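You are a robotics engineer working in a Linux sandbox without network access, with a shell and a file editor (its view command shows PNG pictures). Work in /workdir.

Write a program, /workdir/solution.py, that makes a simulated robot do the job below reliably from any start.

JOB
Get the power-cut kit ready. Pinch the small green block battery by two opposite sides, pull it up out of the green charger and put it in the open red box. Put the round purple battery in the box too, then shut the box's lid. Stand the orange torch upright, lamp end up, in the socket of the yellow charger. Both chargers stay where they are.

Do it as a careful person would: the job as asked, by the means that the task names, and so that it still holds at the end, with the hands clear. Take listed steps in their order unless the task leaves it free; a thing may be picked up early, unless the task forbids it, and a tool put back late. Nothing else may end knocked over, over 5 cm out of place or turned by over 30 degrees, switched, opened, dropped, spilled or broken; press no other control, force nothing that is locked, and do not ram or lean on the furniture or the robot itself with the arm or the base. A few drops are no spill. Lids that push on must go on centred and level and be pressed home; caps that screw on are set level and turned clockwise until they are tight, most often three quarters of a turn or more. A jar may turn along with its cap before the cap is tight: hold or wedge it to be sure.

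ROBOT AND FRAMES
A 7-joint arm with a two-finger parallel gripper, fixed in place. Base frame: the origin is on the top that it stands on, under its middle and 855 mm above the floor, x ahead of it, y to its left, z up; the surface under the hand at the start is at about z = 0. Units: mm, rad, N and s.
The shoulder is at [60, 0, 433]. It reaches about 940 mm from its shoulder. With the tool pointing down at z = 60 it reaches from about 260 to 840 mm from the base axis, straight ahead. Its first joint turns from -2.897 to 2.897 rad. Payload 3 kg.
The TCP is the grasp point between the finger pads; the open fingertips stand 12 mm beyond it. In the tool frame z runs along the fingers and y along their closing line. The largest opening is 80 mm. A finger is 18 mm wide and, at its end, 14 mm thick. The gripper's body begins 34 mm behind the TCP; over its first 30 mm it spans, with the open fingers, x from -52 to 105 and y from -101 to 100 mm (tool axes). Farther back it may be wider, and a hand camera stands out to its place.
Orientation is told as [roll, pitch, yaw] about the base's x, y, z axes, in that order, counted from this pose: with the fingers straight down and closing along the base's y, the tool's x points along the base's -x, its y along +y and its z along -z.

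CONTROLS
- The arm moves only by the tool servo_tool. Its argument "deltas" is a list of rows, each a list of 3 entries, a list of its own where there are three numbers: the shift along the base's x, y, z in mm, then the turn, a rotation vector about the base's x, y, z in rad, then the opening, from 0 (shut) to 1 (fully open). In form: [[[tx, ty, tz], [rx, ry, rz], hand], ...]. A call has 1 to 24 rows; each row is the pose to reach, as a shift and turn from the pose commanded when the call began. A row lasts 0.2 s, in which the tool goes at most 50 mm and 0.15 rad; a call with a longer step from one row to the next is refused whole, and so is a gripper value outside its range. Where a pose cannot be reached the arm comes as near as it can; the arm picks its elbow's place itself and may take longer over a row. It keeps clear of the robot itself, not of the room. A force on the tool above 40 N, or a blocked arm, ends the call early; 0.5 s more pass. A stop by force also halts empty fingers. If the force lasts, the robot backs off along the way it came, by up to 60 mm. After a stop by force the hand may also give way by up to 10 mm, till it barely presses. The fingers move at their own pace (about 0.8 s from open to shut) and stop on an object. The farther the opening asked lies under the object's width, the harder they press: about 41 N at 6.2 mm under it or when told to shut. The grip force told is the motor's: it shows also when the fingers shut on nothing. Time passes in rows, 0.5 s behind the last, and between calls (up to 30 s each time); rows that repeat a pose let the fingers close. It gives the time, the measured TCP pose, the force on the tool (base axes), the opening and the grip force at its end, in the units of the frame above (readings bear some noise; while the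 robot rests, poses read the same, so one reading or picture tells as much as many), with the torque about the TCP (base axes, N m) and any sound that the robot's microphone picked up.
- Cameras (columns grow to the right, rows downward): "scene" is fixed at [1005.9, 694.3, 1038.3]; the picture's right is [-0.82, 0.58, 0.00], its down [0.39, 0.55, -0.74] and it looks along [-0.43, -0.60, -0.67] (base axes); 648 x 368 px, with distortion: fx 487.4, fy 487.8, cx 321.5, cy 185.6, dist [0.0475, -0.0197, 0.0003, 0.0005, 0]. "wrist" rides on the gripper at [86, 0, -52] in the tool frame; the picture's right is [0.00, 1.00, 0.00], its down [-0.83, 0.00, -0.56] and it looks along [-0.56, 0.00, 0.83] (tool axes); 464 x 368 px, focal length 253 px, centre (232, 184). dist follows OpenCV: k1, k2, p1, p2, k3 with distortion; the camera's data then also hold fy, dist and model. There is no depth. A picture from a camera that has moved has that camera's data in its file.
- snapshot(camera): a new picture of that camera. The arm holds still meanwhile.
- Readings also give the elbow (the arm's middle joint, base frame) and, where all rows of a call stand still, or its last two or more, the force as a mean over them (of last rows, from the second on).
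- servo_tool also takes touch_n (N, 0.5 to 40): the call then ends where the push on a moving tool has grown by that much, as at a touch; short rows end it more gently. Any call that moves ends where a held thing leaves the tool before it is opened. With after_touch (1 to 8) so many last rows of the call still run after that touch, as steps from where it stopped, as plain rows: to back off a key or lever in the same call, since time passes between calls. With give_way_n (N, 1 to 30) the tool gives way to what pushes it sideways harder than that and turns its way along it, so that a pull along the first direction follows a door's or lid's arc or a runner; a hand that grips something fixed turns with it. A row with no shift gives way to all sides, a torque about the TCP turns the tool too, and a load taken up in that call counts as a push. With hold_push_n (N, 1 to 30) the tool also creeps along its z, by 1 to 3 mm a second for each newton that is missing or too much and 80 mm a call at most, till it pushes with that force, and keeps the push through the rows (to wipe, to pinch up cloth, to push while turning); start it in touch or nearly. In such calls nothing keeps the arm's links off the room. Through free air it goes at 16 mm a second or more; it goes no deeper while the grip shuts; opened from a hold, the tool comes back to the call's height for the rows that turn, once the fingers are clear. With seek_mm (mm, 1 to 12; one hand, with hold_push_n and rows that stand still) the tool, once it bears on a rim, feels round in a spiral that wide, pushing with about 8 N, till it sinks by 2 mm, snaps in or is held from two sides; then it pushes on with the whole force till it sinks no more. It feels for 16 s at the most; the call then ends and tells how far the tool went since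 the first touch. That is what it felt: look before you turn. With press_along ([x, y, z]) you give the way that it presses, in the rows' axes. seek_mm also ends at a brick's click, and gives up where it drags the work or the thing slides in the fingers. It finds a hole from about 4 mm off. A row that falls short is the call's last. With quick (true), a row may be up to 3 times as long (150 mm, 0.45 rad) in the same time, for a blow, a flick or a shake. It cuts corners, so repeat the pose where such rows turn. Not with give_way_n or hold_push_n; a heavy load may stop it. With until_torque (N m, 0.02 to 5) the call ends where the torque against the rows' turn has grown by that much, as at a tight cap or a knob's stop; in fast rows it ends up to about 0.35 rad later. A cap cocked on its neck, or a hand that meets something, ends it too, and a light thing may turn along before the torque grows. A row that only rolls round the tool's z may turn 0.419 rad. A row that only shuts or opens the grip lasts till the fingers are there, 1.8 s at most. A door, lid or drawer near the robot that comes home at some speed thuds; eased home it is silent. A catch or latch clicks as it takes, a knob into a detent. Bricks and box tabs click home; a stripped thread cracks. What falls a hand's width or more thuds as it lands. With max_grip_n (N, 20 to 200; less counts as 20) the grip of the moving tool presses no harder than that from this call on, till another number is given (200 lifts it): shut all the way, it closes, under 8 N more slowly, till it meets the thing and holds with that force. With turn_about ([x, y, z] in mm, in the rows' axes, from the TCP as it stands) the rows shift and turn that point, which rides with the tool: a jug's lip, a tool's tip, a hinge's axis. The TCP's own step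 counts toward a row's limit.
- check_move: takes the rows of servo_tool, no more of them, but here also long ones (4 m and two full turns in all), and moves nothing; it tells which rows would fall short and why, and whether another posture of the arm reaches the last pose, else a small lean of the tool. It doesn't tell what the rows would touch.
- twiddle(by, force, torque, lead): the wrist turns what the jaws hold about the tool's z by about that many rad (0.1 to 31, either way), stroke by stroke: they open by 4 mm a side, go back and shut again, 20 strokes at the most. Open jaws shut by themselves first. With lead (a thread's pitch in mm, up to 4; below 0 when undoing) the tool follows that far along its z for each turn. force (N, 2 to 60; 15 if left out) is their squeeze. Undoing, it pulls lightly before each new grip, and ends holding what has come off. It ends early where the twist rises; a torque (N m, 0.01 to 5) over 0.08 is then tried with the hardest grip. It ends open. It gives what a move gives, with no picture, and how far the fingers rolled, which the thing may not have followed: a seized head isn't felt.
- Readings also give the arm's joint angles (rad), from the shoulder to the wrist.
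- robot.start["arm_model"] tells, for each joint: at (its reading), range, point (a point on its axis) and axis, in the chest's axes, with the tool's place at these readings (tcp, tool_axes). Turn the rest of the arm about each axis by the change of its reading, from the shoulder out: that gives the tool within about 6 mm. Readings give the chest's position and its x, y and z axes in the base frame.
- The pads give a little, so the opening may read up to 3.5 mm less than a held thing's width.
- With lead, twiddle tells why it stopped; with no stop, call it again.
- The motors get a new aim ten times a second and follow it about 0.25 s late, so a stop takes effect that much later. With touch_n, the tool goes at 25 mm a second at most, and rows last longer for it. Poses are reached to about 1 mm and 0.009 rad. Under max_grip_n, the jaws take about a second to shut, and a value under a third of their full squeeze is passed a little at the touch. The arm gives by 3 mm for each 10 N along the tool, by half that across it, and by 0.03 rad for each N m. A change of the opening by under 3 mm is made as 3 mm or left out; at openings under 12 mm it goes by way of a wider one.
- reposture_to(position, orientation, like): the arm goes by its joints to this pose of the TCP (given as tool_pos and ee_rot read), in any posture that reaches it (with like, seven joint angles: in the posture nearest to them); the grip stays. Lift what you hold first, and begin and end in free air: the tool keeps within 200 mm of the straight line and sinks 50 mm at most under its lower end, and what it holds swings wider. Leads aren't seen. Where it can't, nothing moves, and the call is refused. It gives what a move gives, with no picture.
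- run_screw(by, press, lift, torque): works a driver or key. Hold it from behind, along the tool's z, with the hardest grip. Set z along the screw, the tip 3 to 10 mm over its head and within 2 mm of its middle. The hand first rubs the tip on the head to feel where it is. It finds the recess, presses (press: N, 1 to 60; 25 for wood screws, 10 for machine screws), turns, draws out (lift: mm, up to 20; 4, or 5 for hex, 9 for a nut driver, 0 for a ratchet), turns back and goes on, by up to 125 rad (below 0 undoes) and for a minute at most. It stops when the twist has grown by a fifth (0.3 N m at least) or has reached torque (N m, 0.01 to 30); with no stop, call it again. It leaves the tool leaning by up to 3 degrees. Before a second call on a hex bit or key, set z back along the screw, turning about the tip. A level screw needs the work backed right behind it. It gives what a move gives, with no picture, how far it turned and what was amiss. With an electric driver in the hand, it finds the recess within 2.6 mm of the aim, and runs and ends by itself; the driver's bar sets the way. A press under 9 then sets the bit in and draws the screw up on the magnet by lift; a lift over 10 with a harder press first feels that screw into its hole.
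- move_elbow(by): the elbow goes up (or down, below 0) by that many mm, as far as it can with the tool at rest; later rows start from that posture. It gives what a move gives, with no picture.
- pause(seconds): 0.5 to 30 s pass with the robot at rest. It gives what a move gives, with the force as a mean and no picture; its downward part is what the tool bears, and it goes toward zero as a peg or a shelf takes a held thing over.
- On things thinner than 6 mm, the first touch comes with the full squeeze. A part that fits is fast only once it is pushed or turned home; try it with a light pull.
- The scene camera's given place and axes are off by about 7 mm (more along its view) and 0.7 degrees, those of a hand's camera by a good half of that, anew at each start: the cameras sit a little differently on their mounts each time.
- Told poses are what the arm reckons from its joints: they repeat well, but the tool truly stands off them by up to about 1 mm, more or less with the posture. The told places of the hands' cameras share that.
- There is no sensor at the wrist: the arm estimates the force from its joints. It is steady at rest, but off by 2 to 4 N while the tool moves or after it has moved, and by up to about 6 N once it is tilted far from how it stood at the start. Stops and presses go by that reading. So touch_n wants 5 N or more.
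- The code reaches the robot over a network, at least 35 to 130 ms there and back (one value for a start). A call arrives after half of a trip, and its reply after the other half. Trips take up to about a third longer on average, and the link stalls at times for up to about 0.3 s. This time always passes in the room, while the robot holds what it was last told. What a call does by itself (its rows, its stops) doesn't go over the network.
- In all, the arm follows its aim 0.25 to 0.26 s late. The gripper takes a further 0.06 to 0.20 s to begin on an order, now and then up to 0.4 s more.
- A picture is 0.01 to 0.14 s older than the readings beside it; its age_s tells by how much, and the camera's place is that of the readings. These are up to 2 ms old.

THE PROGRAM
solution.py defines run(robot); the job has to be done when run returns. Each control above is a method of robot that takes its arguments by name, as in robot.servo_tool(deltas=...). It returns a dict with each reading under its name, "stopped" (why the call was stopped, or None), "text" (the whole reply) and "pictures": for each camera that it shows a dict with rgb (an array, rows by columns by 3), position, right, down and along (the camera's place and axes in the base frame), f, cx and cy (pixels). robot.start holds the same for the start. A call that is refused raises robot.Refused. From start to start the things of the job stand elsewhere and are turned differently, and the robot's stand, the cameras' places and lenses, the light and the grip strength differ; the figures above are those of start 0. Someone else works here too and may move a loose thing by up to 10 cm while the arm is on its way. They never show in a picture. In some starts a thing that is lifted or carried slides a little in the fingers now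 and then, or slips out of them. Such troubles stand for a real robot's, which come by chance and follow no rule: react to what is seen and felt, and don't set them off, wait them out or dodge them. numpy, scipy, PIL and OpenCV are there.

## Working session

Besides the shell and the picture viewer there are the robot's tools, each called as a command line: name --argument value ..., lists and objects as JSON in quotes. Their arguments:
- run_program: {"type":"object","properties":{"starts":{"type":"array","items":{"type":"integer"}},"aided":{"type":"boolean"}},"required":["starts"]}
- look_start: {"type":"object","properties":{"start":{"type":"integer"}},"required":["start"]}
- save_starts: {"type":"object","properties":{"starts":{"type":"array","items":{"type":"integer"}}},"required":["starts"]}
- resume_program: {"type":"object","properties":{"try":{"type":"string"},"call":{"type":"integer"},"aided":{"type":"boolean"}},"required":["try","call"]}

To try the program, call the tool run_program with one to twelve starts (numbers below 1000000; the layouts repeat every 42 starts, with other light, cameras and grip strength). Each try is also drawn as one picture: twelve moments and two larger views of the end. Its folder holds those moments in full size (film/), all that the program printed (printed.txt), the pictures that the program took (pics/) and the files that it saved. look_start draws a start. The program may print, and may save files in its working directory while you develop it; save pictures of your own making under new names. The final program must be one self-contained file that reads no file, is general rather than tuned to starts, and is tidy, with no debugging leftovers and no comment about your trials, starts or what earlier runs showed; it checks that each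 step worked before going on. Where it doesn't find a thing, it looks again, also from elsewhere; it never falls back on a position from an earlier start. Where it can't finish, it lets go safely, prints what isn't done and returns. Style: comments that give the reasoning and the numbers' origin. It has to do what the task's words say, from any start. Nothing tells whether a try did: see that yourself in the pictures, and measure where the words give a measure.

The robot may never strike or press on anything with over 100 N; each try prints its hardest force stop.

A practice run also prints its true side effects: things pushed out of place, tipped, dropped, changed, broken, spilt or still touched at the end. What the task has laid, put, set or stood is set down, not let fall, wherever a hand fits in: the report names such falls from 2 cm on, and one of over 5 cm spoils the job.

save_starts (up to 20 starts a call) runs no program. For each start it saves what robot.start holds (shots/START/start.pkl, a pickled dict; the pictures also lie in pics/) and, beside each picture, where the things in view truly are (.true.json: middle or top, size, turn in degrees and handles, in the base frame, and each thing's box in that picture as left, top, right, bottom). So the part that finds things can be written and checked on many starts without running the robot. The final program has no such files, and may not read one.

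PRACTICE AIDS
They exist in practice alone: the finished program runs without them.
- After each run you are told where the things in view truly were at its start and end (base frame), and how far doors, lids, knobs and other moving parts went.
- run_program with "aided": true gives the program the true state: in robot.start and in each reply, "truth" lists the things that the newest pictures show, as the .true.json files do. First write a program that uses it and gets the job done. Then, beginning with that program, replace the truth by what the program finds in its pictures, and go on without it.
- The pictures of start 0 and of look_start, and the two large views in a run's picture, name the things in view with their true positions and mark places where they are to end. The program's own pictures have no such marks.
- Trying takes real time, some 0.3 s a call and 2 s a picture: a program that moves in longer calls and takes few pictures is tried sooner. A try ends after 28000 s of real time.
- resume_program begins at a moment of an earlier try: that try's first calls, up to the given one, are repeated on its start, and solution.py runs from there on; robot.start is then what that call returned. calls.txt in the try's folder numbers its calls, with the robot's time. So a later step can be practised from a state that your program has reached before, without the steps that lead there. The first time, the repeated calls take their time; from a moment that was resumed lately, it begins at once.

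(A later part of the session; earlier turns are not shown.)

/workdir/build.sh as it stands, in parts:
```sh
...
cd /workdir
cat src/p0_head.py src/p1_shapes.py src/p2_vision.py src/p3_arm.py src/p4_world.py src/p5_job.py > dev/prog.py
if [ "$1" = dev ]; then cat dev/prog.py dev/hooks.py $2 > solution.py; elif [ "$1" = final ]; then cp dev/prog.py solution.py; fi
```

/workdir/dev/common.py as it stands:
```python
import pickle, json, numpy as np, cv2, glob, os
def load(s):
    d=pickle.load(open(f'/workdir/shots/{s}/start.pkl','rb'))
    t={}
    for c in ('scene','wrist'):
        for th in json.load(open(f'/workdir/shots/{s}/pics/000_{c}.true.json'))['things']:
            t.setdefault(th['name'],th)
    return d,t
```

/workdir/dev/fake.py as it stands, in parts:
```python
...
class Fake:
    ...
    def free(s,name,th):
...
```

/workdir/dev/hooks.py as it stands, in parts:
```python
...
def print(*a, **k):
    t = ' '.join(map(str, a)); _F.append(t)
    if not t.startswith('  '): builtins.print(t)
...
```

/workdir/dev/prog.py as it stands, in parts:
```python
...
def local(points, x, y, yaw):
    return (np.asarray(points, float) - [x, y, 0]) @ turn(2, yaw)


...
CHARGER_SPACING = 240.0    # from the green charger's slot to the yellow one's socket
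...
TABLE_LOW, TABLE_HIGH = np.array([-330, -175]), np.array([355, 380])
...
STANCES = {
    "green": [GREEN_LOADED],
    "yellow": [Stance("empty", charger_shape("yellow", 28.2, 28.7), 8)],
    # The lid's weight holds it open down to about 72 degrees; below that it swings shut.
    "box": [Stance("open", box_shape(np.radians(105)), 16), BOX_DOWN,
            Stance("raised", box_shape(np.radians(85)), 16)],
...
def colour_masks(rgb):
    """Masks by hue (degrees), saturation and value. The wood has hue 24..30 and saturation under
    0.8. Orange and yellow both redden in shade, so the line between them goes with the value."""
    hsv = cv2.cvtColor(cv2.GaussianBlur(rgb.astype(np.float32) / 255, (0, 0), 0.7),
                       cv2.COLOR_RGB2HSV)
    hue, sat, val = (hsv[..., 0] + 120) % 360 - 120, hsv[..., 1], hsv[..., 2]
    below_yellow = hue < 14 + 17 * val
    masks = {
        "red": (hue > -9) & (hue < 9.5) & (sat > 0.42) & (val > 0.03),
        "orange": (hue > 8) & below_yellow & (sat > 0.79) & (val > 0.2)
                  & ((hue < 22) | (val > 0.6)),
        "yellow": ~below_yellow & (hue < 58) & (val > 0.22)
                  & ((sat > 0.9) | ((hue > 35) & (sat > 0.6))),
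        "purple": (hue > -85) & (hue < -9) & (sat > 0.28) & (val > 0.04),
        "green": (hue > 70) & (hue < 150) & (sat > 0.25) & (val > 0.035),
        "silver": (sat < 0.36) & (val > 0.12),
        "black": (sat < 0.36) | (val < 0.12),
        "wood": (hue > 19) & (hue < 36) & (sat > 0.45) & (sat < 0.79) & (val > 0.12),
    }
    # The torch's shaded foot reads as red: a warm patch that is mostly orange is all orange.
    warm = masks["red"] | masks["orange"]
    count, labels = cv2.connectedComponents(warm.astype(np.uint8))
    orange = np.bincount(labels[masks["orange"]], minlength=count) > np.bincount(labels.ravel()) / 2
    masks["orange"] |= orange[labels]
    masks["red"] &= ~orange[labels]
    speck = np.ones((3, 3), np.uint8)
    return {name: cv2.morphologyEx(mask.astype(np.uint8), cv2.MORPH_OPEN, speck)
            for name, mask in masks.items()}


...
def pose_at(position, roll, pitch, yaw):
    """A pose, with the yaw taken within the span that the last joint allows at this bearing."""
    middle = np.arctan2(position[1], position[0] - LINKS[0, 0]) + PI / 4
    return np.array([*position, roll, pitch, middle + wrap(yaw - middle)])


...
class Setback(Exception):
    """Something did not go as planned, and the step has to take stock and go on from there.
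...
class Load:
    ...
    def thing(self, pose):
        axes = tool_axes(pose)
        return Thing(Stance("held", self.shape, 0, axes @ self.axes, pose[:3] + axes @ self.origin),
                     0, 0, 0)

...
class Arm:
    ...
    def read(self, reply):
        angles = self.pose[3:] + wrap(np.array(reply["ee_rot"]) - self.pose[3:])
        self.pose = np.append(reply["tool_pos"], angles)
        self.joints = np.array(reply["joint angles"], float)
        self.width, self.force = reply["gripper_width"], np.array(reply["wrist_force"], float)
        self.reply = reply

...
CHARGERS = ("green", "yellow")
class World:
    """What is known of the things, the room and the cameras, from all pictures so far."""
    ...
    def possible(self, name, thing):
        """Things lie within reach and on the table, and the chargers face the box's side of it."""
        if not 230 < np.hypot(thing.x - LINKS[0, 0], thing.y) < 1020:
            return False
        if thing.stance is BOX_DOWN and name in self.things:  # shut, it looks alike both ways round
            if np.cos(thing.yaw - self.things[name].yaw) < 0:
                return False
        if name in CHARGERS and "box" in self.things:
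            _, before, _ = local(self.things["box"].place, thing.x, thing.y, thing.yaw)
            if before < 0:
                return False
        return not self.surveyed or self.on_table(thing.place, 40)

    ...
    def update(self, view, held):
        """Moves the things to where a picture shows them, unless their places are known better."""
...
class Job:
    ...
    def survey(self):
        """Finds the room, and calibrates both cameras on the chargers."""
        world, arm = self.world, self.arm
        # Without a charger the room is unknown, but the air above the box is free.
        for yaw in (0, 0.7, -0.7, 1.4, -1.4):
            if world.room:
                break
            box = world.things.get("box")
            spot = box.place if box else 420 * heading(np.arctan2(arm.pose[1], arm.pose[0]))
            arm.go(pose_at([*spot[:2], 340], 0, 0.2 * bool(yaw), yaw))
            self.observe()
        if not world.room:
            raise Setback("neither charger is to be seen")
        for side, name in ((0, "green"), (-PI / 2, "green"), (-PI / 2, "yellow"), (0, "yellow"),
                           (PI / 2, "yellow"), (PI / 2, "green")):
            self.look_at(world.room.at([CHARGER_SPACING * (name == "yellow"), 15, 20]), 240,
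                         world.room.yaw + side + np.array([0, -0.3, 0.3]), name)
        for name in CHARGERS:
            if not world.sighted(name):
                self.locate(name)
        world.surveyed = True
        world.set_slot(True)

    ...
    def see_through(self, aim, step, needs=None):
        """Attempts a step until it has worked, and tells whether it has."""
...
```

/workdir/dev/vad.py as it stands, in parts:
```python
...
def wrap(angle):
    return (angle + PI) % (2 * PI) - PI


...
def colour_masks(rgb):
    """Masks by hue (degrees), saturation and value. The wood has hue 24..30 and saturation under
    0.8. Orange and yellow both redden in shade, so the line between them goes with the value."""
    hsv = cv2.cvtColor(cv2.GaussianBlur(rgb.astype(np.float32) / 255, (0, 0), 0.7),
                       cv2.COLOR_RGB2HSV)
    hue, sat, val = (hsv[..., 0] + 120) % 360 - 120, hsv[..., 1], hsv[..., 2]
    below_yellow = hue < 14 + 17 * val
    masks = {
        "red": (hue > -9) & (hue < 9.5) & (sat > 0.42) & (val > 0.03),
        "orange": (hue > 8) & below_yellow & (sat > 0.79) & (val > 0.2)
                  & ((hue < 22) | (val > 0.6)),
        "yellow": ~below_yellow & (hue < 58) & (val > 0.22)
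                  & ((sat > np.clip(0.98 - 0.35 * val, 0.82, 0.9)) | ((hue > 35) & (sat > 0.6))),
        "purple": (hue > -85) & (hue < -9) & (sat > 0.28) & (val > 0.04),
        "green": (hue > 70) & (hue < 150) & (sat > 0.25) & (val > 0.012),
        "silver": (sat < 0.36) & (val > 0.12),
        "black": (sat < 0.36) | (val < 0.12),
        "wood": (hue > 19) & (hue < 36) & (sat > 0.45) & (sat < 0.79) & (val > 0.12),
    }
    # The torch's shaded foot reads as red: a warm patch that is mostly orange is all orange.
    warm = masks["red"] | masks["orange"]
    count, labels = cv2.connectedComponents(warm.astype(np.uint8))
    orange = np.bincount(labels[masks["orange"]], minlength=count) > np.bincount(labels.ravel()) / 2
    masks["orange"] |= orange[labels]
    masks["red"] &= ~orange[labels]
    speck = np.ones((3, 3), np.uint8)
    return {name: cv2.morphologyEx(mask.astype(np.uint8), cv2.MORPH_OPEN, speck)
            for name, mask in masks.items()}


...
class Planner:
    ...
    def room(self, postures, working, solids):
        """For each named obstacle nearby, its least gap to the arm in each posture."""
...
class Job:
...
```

```bash
cd /workdir/dev; cat > /tmp/z.py <<'EOF'
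import sys;sys.path.insert(0,'/workdir/dev')
from prog import *
from common import load
np.set_printoptions(precision=0,suppress=True,linewidth=160)
A=[]
for s in range(42):
    d,t=load(s)
    g=np.array(t['charged spare battery']['centre'][:2]);y=np.array(t['torch charger cradle']['top'][:2]);yaw=np.arctan2(*(y-g)[::-1])
    L=lambda p:local([*p[:2],0],*g,yaw)[:2]
    b=np.array(t['lunch box']['centre'][:2])
    A.append([*L(b),*L(t['orange torch']['centre']),*L(t['torch battery']['centre']),*L(d['tool_pos']),*L([60,0]),np.degrees(yaw),d['tool_pos'][2],np.hypot(*b),np.hypot(*t['orange torch']['centre'][:2]),np.degrees(np.arctan2(*(g-b)[::-1])),np.degrees(np.arctan2(*(y-b)[::-1]))])
A=np.array(A);print('box torch cell tool base yaw z rbox rtorch bearing g,y');print(np.percentile(A,[0,10,50,90,100],axis=0))
EOF
python /tmp/z.py; sed -n 1,152p ../src/p3_arm.py | grep -n "def \|^[A-Z_]* = \|^class" ; grep -n "    def go" -A32 ../src/p3_arm.py; grep -n "class Planner" -A100 ../src/p3_arm.py
```

```text
box torch cell tool base yaw z rbox rtorch bearing g,y
[[-149.  169.   26.   33.   22.   37. -281.   31. -550.  160.    0.  316.  355.  585.  -79.  -45.]
 [-146.  192.   81.   65.   45.   57. -130.  132. -540.  170.    0.  327.  407.  655.  -76.  -42.]
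 [-112.  250.  205.  222.  122.  129.  -86.  265. -490.  220.    0.  358.  461.  789.  -67.  -37.]
 [ -65.  288.  306.  330.  215.  196.   95.  497. -490.  220.    0.  402.  516.  902.  -54.  -27.]
 [ -55.  301.  327.  342.  222.  222.  189.  576. -440.  220.   90.  425.  541.  930.   41.   66.]]
6:LINKS = np.array([(60, 0, 433), (0, 0, 0), (0, 0, 0), (82.5, 0, 316), (-82.5, 0, 384), (0, 0, 0),
9:JOINTS_LOW = np.array([-2.76, -1.62, -2.76, 0.77, -2.76, -0.47, -3.54])
10:JOINTS_HIGH = np.array([2.76, 1.62, 2.76, 2.94, 2.76, 3.02, 1.97])
11:CAMERA = np.array([86.0, 0.0, -52.0])  # in the tool's frame
12:CAMERA_TILT = 0.594                    # the pitch at which the camera looks straight down
13:COMFORT = 25.0                         # room beyond a solid's margin that is kept where it can be
16:def beads(link, first, last, count):
22:ARM_BALLS = np.array(
36:FINGER_BALLS = np.array([(0, 7, 3, 10), (0, 9, -10, 12), (0, 12, -24, 14)], float)
37:FINGER_SIDE = [(0, -12), (0, 11), (15, 11), (30, -45), (10, -45)]  # its corners (y, z)
38:GLOBE = lathe((0.5, -0.87), (1, 0), (0.5, 0.87))
41:def tool_axes(poses):
45:def pose_at(position, roll, pitch, yaw):
51:def shifted(pose, shift):
55:def effort(change):
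61:def link_frames(joints):
74:def ball_centres(balls, joints):
80:def reach(joints, poses, rounds=2):
97:def trace(joints, paths, step):
109:def swivels(joints, poses):
121:def gaps(solid, centres, radii):
125:    def corner(a, b):
132:class Setback(Exception):
136:    def __init__(self, what, attempts=1):
141:class NoWay(Setback):
144:    def __init__(self, planners):
148:    def strain_among(self, solids):
294:    def go(self, target, stride=None, **guards):
295-        """Straight to a pose by `stride` mm a row, easing in and out; slower with a load, so that
296-        it falls nearly straight if it slips. Tells whether it ended at a touch."""
297-        stride = stride or (self.load.stride if self.load else 36)
298-        for left in range(int(effort(target - self.pose) / stride / 21) + 1, 0, -1):
299-            change = (target - self.pose) / left
300-            count = min(int(effort(change) / stride) + 3, 24)
301-            speeds = np.minimum(np.minimum(np.arange(count), np.arange(count)[::-1]) + 1, 3)
302-            if self.send(self.pose + np.outer(np.cumsum(speeds) / speeds.sum(), change), **guards):
303-                return True
304-        return False
305-
306-    def feel(self, target, force=7.0):
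307-        """Slowly toward a pose until something is touched. The force reading wanders by up to 4 N,
308-        so 7 N is about the least that tells a touch."""
309-        return self.go(target, 4, touch_n=force)
310-
311-    def set_fingers(self, opening):
312-        self.opening = float(np.clip(opening, 0, FULL_OPENING))
313-        if self.opening:
314-            self.load = None
315-        self.send(np.array([self.pose] * 2))
316-
317-
318-class Planner:
319-    """Chooses among ways to do something, and finds a free route to where that way begins.
320-
321-    A way is a short path of poses that is laid out to fit the hand to its `target`. On it the
322-    fingers and the load may touch the solids named in `touching`, and the hand may use up `daring`
323-    of the margin round the low, light things that come to no harm if it brushes them."""
324-
325-    def __init__(self, arm, solids, ways, costs, opening, target=None, touching=(), daring=0.0):
326-        self.arm, self.solids, self.ways, self.costs = arm, solids, np.array(ways), np.array(costs)
318:class Planner:
319-    """Chooses among ways to do something, and finds a free route to where that way begins.
320-
321-    A way is a short path of poses that is laid out to fit the hand to its `target`. On it the
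322-    fingers and the load may touch the solids named in `touching`, and the hand may use up `daring`
323-    of the margin round the low, light things that come to no harm if it brushes them."""
324-
325-    def __init__(self, arm, solids, ways, costs, opening, target=None, touching=(), daring=0.0):
326-        self.arm, self.solids, self.ways, self.costs = arm, solids, np.array(ways), np.array(costs)
327-        self.opening, self.target, self.touching, self.daring = opening, target, touching, daring
328-        loose = [(7, x, side * (opening / 2 + y), z, radius)
329-                 for side in (-1, 1) for x, y, z, radius in FINGER_BALLS]
330-        if arm.load and arm.load.name != target:
331-            loose += [(7, *ball) for ball in arm.load.balls()]
332-        self.balls = np.vstack([ARM_BALLS, loose])
333-        self.random, self.traced = np.random.default_rng(0), None
334-
335-    def room(self, postures, working, solids):
336-        """For each named obstacle nearby, its least gap to the arm in each posture."""
337-        centres = ball_centres(self.balls, postures)
338-        present = ball_centres(self.balls, self.arm.joints)
339-        low, high = centres.min((0, 1)), centres.max((0, 1))
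340-        sweep = self.balls[:, 4] + np.linalg.norm(high - low, axis=1) / 2
341-        least = {}
342-        for solid in solids:
343-            near = gaps(solid, (low + high) / 2, sweep) < COMFORT
344-            if working and solid.name in self.touching:
345-                near[len(ARM_BALLS):] = False
346-            if working and solid.name == self.target:
347-                near &= self.balls[:, 0] < 7
348-            if near.any():
349-                gap = gaps(solid, centres[..., near, :], self.balls[near, 4])
350-                if solid.name in ("box", "lid", "green", "yellow", "block", "cell"):
351-                    gap += self.daring * (self.balls[near, 0] == 7)
352-                if not working:  # what is already too close only must not come closer still
353-                    gap += np.maximum(2 - gaps(solid, present[near], self.balls[near, 4]), 0)
354-                least[solid.name] = np.minimum(least.get(solid.name, np.inf), gap.min(-1))
355-        return least
356-
357-    def strain(self, postures, kept, working, solids=None):
358-        """For each row of postures a cost for tight places and for joints near their limits, which
359-        is infinite where the arm cannot go."""
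360-        def squeeze(share):
361-            tight = np.maximum(1 - share, 0) ** 2
362-            return np.where(share.min(1) >= 0, tight.max(1) + tight.mean(1), np.inf)
363-
364-        leeway = np.minimum(postures - np.minimum(JOINTS_LOW, self.arm.joints - 0.02),
365-                            np.maximum(JOINTS_HIGH, self.arm.joints + 0.02) - postures).min(-1)
366-        for refused in self.arm.refused:
367-            berth = min(0.15, 0.8 * np.abs(self.arm.joints - refused).max())
368-            kept = kept & (np.abs(postures - refused).max(-1) > berth).all(1)
369-        costs = np.where(kept, squeeze(leeway / 0.3), np.inf)
370-        able = np.isfinite(costs)
371-        if able.any():
372-            for name, gap in self.room(postures[able], working, solids or self.solids).items():
373-                costs[able] += squeeze(gap / COMFORT) * (0.5 if name in ("table", "box") else 2)
374-        return costs
375-
376-    def way_strain(self, postures, kept, solids=None):
377-        """The same for ways, which have to begin clear of everything."""
378-        clear = np.isfinite(self.strain(postures[:, :1], kept, False, solids))
379-        return self.strain(postures, clear, True, solids)
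380-
381-    def routes(self, start, goal, spread):
382-        """Paths of three legs to a goal: straight, level until just short of it, up and over, and
383-        by random detours."""
384-        routes = [[start, start, goal, goal], [start, goal, goal, goal]]
385-        back = np.append((start - goal)[:2], 0)
386-        back /= np.linalg.norm(back) + 1
387-        for short in (60, 75, 90, 110):
388-            level = (short + 25) * back + (start[2] - goal[2]) * UP
389-            routes.append([start, shifted(goal, level), shifted(goal, short * back), goal])
390-        for lift in (0, 25, 50, 90, 140, 200):
391-            level = max(start[2], goal[2]) + lift
392-            first, last = (shifted(pose, (level - pose[2]) * UP) for pose in (start, goal))
393-            routes += [[start, first, last, goal], [start, first, goal, goal],
394-                       [start, start, last, goal], [start, last, goal, goal]]
395-        while len(routes) < 80:
396-            vias = []
397-            for share, twist in np.sort(self.random.uniform(-0.4, 1.4, (2, 2)).clip(0, 1), 0):
398-                via = start + (goal - start) * np.repeat([share, twist], 3)
399-                offset = spread * self.random.normal(size=3)
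400-                via[:3] += offset[0], offset[1], abs(offset[2]) * self.random.choice([-0.4, 0.3, 1])
401-                vias.append(via)
402-            routes.append([start, *vias, goal])
403-        return np.array(routes)
404-
405-    def route(self, start, joints, way, posture, spread):
406-        """The best free route to a way, as poses (6 numbers) to go to and postures (7) to swivel
407-        to, and the posture at its end; or None. If a posture is wanted there, the rest of the route
408-        is traced backward from it, and the elbow swivels after the first leg to join the two."""
409-        routes = self.routes(start, way[0], spread)
410-        head, kept = trace(joints, routes[:, :2], 24)
411-        if posture is None:
412-            tail, rest_kept = trace(head[:, -1], routes[:, 1:], 24)
413-            bridge = head[:, :0]
414-        else:
415-            tail, rest_kept = trace(posture, routes[:, :0:-1], 24)
416-            tail = tail[:, ::-1]
417-            bridge, joined = reach(np.linspace(head[:, -1], tail[:, 0], 9, axis=1)[:, 1:],
418-                                   routes[:, 1:2], 4)
```

save_starts --starts '[4231,4273,4315,4357,4399,4441,4483,4525,4567,4609,4651,4693,4735,4777,4819,4861,4903,4945,4987,5029]'

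```text
shots/4231: start.pkl, pics/000_scene.true.json, pics/000_wrist.true.json
shots/4273: start.pkl, pics/000_scene.true.json, pics/000_wrist.true.json
shots/4315: start.pkl, pics/000_scene.true.json, pics/000_wrist.true.json
shots/4357: start.pkl, pics/000_scene.true.json, pics/000_wrist.true.json
shots/4399: start.pkl, pics/000_scene.true.json, pics/000_wrist.true.json
shots/4441: start.pkl, pics/000_scene.true.json, pics/000_wrist.true.json
shots/4483: start.pkl, pics/000_scene.true.json, pics/000_wrist.true.json
shots/4525: start.pkl, pics/000_scene.true.json, pics/000_wrist.true.json
shots/4567: start.pkl, pics/000_scene.true.json, pics/000_wrist.true.json
shots/4609: start.pkl, pics/000_scene.true.json, pics/000_wrist.true.json
shots/4651: start.pkl, pics/000_scene.true.json, pics/000_wrist.true.json
shots/4693: start.pkl, pics/000_scene.true.json, pics/000_wrist.true.json
shots/4735: start.pkl, pics/000_scene.true.json, pics/000_wrist.true.json
shots/4777: start.pkl, pics/000_scene.true.json, pics/000_wrist.true.json
shots/4819: start.pkl, pics/000_scene.true.json, pics/000_wrist.true.json
shots/4861: start.pkl, pics/000_scene.true.json, pics/000_wrist.true.json
shots/4903: start.pkl, pics/000_scene.true.json, pics/000_wrist.true.json
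shots/4945: start.pkl, pics/000_scene.true.json, pics/000_wrist.true.json
shots/4987: start.pkl, pics/000_scene.true.json, pics/000_wrist.true.json
shots/5029: start.pkl, pics/000_scene.true.json, pics/000_wrist.true.json
```

```bash
cd /workdir/dev; cat > t_l31.py <<'EOF'
import sys,glob,os,importlib
import numpy as np
from common import load
class R: Refused=Exception
S=sorted(s for s in (int(os.path.basename(d)) for d in glob.glob('../shots/*')) if s>4000)
for m in sys.argv[1:]:
  P=importlib.import_module(m);out=[]
  for s in S:
    d,t=load(s);r=R();r.start=d
    g=np.array(t['charged spare battery']['centre'][:2]);y=np.array(t['torch charger cradle']['top'][:2]);yaw=np.arctan2(*(y-g)[::-1])
    w=P.Job(r).world;have=''.join(n[0] for n in P.CHARGERS if n in w.things)
    out.append(f"{s}:{have or '-'}"+('' if not w.room else f"({np.hypot(w.room.x-g[0],w.room.y-g[1]):.0f}/{np.degrees(P.wrap(w.room.yaw-yaw)):.0f}d{w.room.doubt:.0f})"))
  print(m,' '.join(out))
EOF
export OMP_NUM_THREADS=1; python t_l31.py v9 > r1.txt & python t_l31.py vad > r2.txt; wait; cat r1.txt r2.txt
```

```text
v9 4231:gy(6/-1d24) 4273:y(1/0d55) 4315:y(18/1d30) 4357:y(4/0d30) 4399:y(12/-2d30) 4441:gy(13/2d30) 4483:y(1/1d30) 4525:gy(6/0d10) 4567:y(3/0d30) 4609:y(9/-1d30) 4651:y(10/-2d30) 4693:y(9/1d50) 4735:y(15/-2d30) 4777:y(15/3d30) 4819:y(343/93d55) 4861:- 4903:y(12/2d30) 4945:- 4987:y(616/-108d55) 5029:-
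vad 4231:gy(5/-0d12) 4273:gy(2/1d23) 4315:gy(12/-1d10) 4357:gy(3/-0d15) 4399:gy(5/0d16) 4441:gy(3/0d30) 4483:gy(5/0d25) 4525:gy(7/0d10) 4567:gy(3/-1d15) 4609:gy(7/-0d10) 4651:gy(19/-1d25) 4693:gy(13/-1d24) 4735:gy(8/0d10) 4777:gy(6/0d10) 4819:gy(8/-1d35) 4861:y(12/-1d50) 4903:y(12/1d30) 4945:gy(1/-0d15) 4987:gy(3/-1d36) 5029:y(12/3d30)
```

```bash
cd /workdir; python - <<'EOF'
def rep(f,a,b):
    s=open(f).read();assert s.count(a)==1,a;open(f,'w').write(s.replace(a,b))
rep('src/p2_vision.py','''    0.8. Orange and yellow both redden in shade, so the line between them goes with the value."""''',
'''    0.8, or up to 0.9 in shade. Orange and yellow both redden in shade, so the line between them
    goes with the value. Green keeps its hue in the deepest shade, down to 3 counts of 255."""''')
rep('src/p2_vision.py','''((sat > 0.9) | ((hue > 35) & (sat > 0.6))),''','''((sat > np.clip(0.98 - 0.35 * val, 0.82, 0.9)) | ((hue > 35) & (sat > 0.6))),''')
rep('src/p2_vision.py','(sat > 0.25) & (val > 0.035)','(sat > 0.25) & (val > 0.012)')
rep('src/p4_world.py','''        """Things lie within reach and on the table, and the chargers face the box's side of it."""''',
'''        """Things lie within reach and on the table. A half hidden charger may fit when turned any
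        way, but it has to face the box's side of a table that reaches as far as the box."""''')
rep('src/p4_world.py','''            _, before, _ = local(self.things["box"].place, thing.x, thing.y, thing.yaw)
            if before < 0:
''','''            along, before, _ = local(self.things["box"].place, thing.x, thing.y, thing.yaw)
            along += CHARGER_SPACING * (name == "yellow")
            if before < 0 or not TABLE_LOW[0] < along < TABLE_HIGH[0]:
''')
rep('src/p5_job.py','''        # Without a charger the room is unknown, but the air above the box is free.
        for yaw in (0, 0.7, -0.7, 1.4, -1.4):
''','''        # Without a charger the room is unknown, but the air above the box is free. The camera looks
        # outward from there, also from lower down, where the fingertips still clear the lid by 60.
        for (height, pitch), yaw in itertools.product(((340, -0.1), (260, -0.3)),
                                                      (0, -0.7, -1.4, 0.7, 1.4)):
''')
rep('src/p5_job.py','''pose_at([*spot[:2], 340], 0, 0.2 * bool(yaw), yaw)''','''pose_at([*spot[:2], height], 0, pitch, yaw)''')
rep('src/p5_job.py','''Setback("neither charger is to be seen")''','''Setback("neither charger is to be seen", attempts=12)''')
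EOF
./build.sh; awk 'length>100' dev/prog.py; cd dev; python - <<'EOF'
from prog import *
print('lid top',np.vstack(STANCES['box'][0].shape.parts)[:,2].max(),np.vstack(STANCES['box'][2].shape.parts)[:,2].max())
import pickle,glob
res={}
for f in glob.glob('/tmp/chg_vad_?.pkl'): res.update(pickle.load(open(f,'rb')))
L={}
for (s,n,cam,name),(v,f) in res.items():
    if n==0: L.setdefault(s%42,{})[cam[0]+name[0]]=round(float(min(v,1)),1)
for l,d in sorted(L.items()):
    if min(d['sg'],d['sy'])<0.9: print(l,d)
EOF
# the extra check on its own, with the old masks
python - <<'EOF'
s=open('/workdir/dev/prog.py').read()
s=s.replace('np.clip(0.98 - 0.35 * val, 0.82, 0.9)','0.9').replace('(val > 0.012)','(val > 0.035)');open('/workdir/dev/vold.py','w').write(s)
EOF
export OMP_NUM_THREADS=1; python t_l31.py vold > r1.txt & python t_l31.py prog > r2.txt; wait; cat r1.txt r2.txt
```

```text
lid top 179.7119775902645 185.30133363245346
6 {'sg': 1.0, 'sy': 0.5, 'wg': 0.6, 'wy': 1.0}
12 {'sg': 0.1, 'sy': 1.0, 'wg': 0.7, 'wy': 0.2}
22 {'sg': 0.7, 'sy': 1.0, 'wg': 0.2, 'wy': 1.0}
25 {'sg': 1.0, 'sy': 0.5, 'wg': 0.4, 'wy': 1.0}
28 {'sg': 0.8, 'sy': 1.0, 'wg': 0.6, 'wy': 1.0}
31 {'sg': 0.7, 'sy': 0.9, 'wg': 0.6, 'wy': 1.0}
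vold 4231:gy(6/-1d24) 4273:y(1/0d55) 4315:y(18/1d30) 4357:y(4/0d30) 4399:y(12/-2d30) 4441:gy(13/2d30) 4483:y(1/1d30) 4525:gy(6/0d10) 4567:y(3/0d30) 4609:y(9/-1d30) 4651:y(10/-2d30) 4693:y(9/1d50) 4735:y(15/-2d30) 4777:y(15/3d30) 4819:- 4861:- 4903:y(12/2d30) 4945:- 4987:y(10/-4d51) 5029:-
prog 4231:gy(5/-0d12) 4273:gy(2/1d23) 4315:gy(12/-1d10) 4357:gy(3/-0d15) 4399:gy(5/0d16) 4441:gy(3/0d30) 4483:gy(5/0d25) 4525:gy(7/0d10) 4567:gy(3/-1d15) 4609:gy(7/-0d10) 4651:gy(19/-1d25) 4693:gy(13/-1d24) 4735:gy(8/0d10) 4777:gy(6/0d10) 4819:gy(8/1d35) 4861:y(12/-1d50) 4903:y(12/1d30) 4945:gy(1/-0d15) 4987:gy(3/-1d21) 5029:y(12/3d30)
```

save_starts --starts '[6306,6348,6390,6432,6474,6312,6354,6396,6438,6480,6522,6564,6606,6322,6364,6406,6448,6490,6532,6574]'

```text
shots/6306: start.pkl, pics/000_scene.true.json, pics/000_wrist.true.json
shots/6348: start.pkl, pics/000_scene.true.json, pics/000_wrist.true.json
shots/6390: start.pkl, pics/000_scene.true.json, pics/000_wrist.true.json
shots/6432: start.pkl, pics/000_scene.true.json, pics/000_wrist.true.json
shots/6474: start.pkl, pics/000_scene.true.json, pics/000_wrist.true.json
shots/6312: start.pkl, pics/000_scene.true.json, pics/000_wrist.true.json
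shots/6354: start.pkl, pics/000_scene.true.json, pics/000_wrist.true.json
shots/6396: start.pkl, pics/000_scene.true.json, pics/000_wrist.true.json
shots/6438: start.pkl, pics/000_scene.true.json, pics/000_wrist.true.json
shots/6480: start.pkl, pics/000_scene.true.json, pics/000_wrist.true.json
shots/6522: start.pkl, pics/000_scene.true.json, pics/000_wrist.true.json
shots/6564: start.pkl, pics/000_scene.true.json, pics/000_wrist.true.json
shots/6606: start.pkl, pics/000_scene.true.json, pics/000_wrist.true.json
shots/6322: start.pkl, pics/000_scene.true.json, pics/000_wrist.true.json
shots/6364: start.pkl, pics/000_scene.true.json, pics/000_wrist.true.json
shots/6406: start.pkl, pics/000_scene.true.json, pics/000_wrist.true.json
shots/6448: start.pkl, pics/000_scene.true.json, pics/000_wrist.true.json
shots/6490: start.pkl, pics/000_scene.true.json, pics/000_wrist.true.json
shots/6532: start.pkl, pics/000_scene.true.json, pics/000_wrist.true.json
shots/6574: start.pkl, pics/000_scene.true.json, pics/000_wrist.true.json
```

save_starts --starts '[6325,6367,6409,6451,6493,6328,6370,6412,6454,6496,6338,6380,6422,6333,6375,6417,6321,6363,6340,6305]'

```text
shots/6325: start.pkl, pics/000_scene.true.json, pics/000_wrist.true.json
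shots/6367: start.pkl, pics/000_scene.true.json, pics/000_wrist.true.json
shots/6409: start.pkl, pics/000_scene.true.json, pics/000_wrist.true.json
shots/6451: start.pkl, pics/000_scene.true.json, pics/000_wrist.true.json
shots/6493: start.pkl, pics/000_scene.true.json, pics/000_wrist.true.json
shots/6328: start.pkl, pics/000_scene.true.json, pics/000_wrist.true.json
shots/6370: start.pkl, pics/000_scene.true.json, pics/000_wrist.true.json
shots/6412: start.pkl, pics/000_scene.true.json, pics/000_wrist.true.json
shots/6454: start.pkl, pics/000_scene.true.json, pics/000_wrist.true.json
shots/6496: start.pkl, pics/000_scene.true.json, pics/000_wrist.true.json
shots/6338: start.pkl, pics/000_scene.true.json, pics/000_wrist.true.json
shots/6380: start.pkl, pics/000_scene.true.json, pics/000_wrist.true.json
shots/6422: start.pkl, pics/000_scene.true.json, pics/000_wrist.true.json
shots/6333: start.pkl, pics/000_scene.true.json, pics/000_wrist.true.json
shots/6375: start.pkl, pics/000_scene.true.json, pics/000_wrist.true.json
shots/6417: start.pkl, pics/000_scene.true.json, pics/000_wrist.true.json
shots/6321: start.pkl, pics/000_scene.true.json, pics/000_wrist.true.json
shots/6363: start.pkl, pics/000_scene.true.json, pics/000_wrist.true.json
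shots/6340: start.pkl, pics/000_scene.true.json, pics/000_wrist.true.json
shots/6305: start.pkl, pics/000_scene.true.json, pics/000_wrist.true.json
```

```bash
cd /workdir/dev; sed -i 's/if s>4000/if s>6000/' t_l31.py; sed -i 's/f"{s}:{have/f"{s}L{s%42}:{have/' t_l31.py; export OMP_NUM_THREADS=1; python t_l31.py v9 > r1.txt & python t_l31.py prog > r2.txt; wait; cat r1.txt r2.txt; grep -n "def dev\|^def \|^class \|^[A-Za-z_.]* = " hooks.py
```

```text
v9 6305L5:gy(7/0d12) 6306L6:gy(8/2d35) 6312L12:gy(7/-0d14) 6321L21:gy(3/-0d24) 6322L22:y(31/-6d30) 6325L25:gy(9/0d25) 6328L28:gy(11/-0d10) 6333L33:y(5/1d30) 6338L38:gy(8/-1d25) 6340L40:gy(8/-1d10) 6348L6:gy(2/0d16) 6354L12:gy(5/-1d15) 6363L21:gy(7/-0d10) 6364L22:gy(5/-0d30) 6367L25:gy(3/1d24) 6370L28:gy(7/0d15) 6375L33:y(3/0d30) 6380L38:gy(2/-1d26) 6390L6:gy(4/-0d13) 6396L12:gy(7/-0d10) 6406L22:gy(6/3d26) 6409L25:gy(2/1d24) 6412L28:gy(2/-0d17) 6417L33:gy(1/-2d25) 6422L38:gy(4/1d25) 6432L6:gy(9/0d10) 6438L12:y(11/0d50) 6448L22:gy(20/1d24) 6451L25:gy(3/-1d26) 6454L28:gy(4/-0d10) 6474L6:gy(8/-1d13) 6480L12:y(10/1d30) 6490L22:gy(18/-1d26) 6493L25:gy(14/0d16) 6496L28:gy(7/0d10) 6522L12:gy(13/-0d10) 6532L22:gy(20/-2d28) 6564L12:gy(5/-1d14) 6574L22:y(3/0d30) 6606L12:gy(10/-1d17)
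prog 6305L5:gy(6/-0d12) 6306L6:y(11/-1d50) 6312L12:gy(7/-0d13) 6321L21:gy(4/-0d24) 6322L22:gy(8/-1d24) 6325L25:gy(9/0d25) 6328L28:gy(11/-0d10) 6333L33:y(5/1d30) 6338L38:gy(9/-1d25) 6340L40:gy(9/-1d10) 6348L6:gy(2/0d16) 6354L12:gy(5/-1d14) 6363L21:gy(7/-0d10) 6364L22:gy(4/-0d24) 6367L25:gy(3/1d24) 6370L28:gy(6/-0d14) 6375L33:y(3/0d30) 6380L38:gy(3/-1d26) 6390L6:gy(4/-0d13) 6396L12:gy(4/-0d10) 6406L22:gy(7/1d26) 6409L25:gy(2/1d24) 6412L28:gy(3/1d15) 6417L33:gy(12/-0d10) 6422L38:gy(8/-0d10) 6432L6:gy(4/0d10) 6438L12:gy(10/-1d35) 6448L22:gy(16/1d24) 6451L25:gy(3/-1d26) 6454L28:gy(3/-0d10) 6474L6:gy(7/-1d13) 6480L12:y(5/-1d30) 6490L22:gy(18/-2d26) 6493L25:gy(14/1d16) 6496L28:gy(7/0d10) 6522L12:gy(4/-0d10) 6532L22:gy(23/-2d26) 6564L12:gy(5/-1d14) 6574L22:y(3/0d30) 6606L12:gy(10/-1d17)
5:_F = []
6:def print(*a, **k):
9:_LOG = []
10:_TRUTH = {}
12:def _truth(reply):
30:class _Spy:
43:def _err(name, t):
47:_upd = World.update
48:def _update(s, view, held=None):
55:World.update = _update
56:_ti = World.take_in
57:def _take_in(s, scene, view, held):
62:World.take_in = _take_in
63:_ml = Load.measure
64:def _measure(load, view, pose):
71:Load.measure = _measure
72:_bel = View.belies
73:def _belies(v, t):
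77:View.belies = _belies
78:_run = run
79:def run(robot):
```

```bash
cd /workdir/dev; cat >> /tmp/z.py <<'EOF'
print('min y',np.argsort(A[:,1])[:3],'min r',np.argsort(A[:,12])[:2],'turned',np.nonzero(A[:,10]>45)[0],'tool y',np.argsort(A[:,7])[:2],A[np.argsort(A[:,7])[:2]][:,6:8])
EOF
python /tmp/z.py | tail -3
cat > blind.py <<'EOF'


_search, _looks = World.search, [0]
def _blind(s, view, name, known):
    thing = _search(s, view, name, known)
    if name in CHARGERS and _looks[0] < 10:
        if view.mount is s.mounts["wrist"]:
            print(_looks[0], name, "seen" if thing else "-", end="; ")
            _looks[0] += name == "green"
        return None
    return thing
World.search = _blind
def run(robot):
    job = Job(robot)
    print(job.see_through("finding the chargers", job.survey), job.world.room.place.round(), job.world.doubts)
EOF
cat prog.py blind.py > ../solution.py
```

```text
 [ -55.  301.  327.  342.  222.  222.  189.  576. -440.  220.   90.  425.  541.  930.   41.   66.]]
min y [16 35 13] min r [32 10] turned [35] tool y [ 9 35] [[ 95.  31.]
 [-46.  66.]]
```

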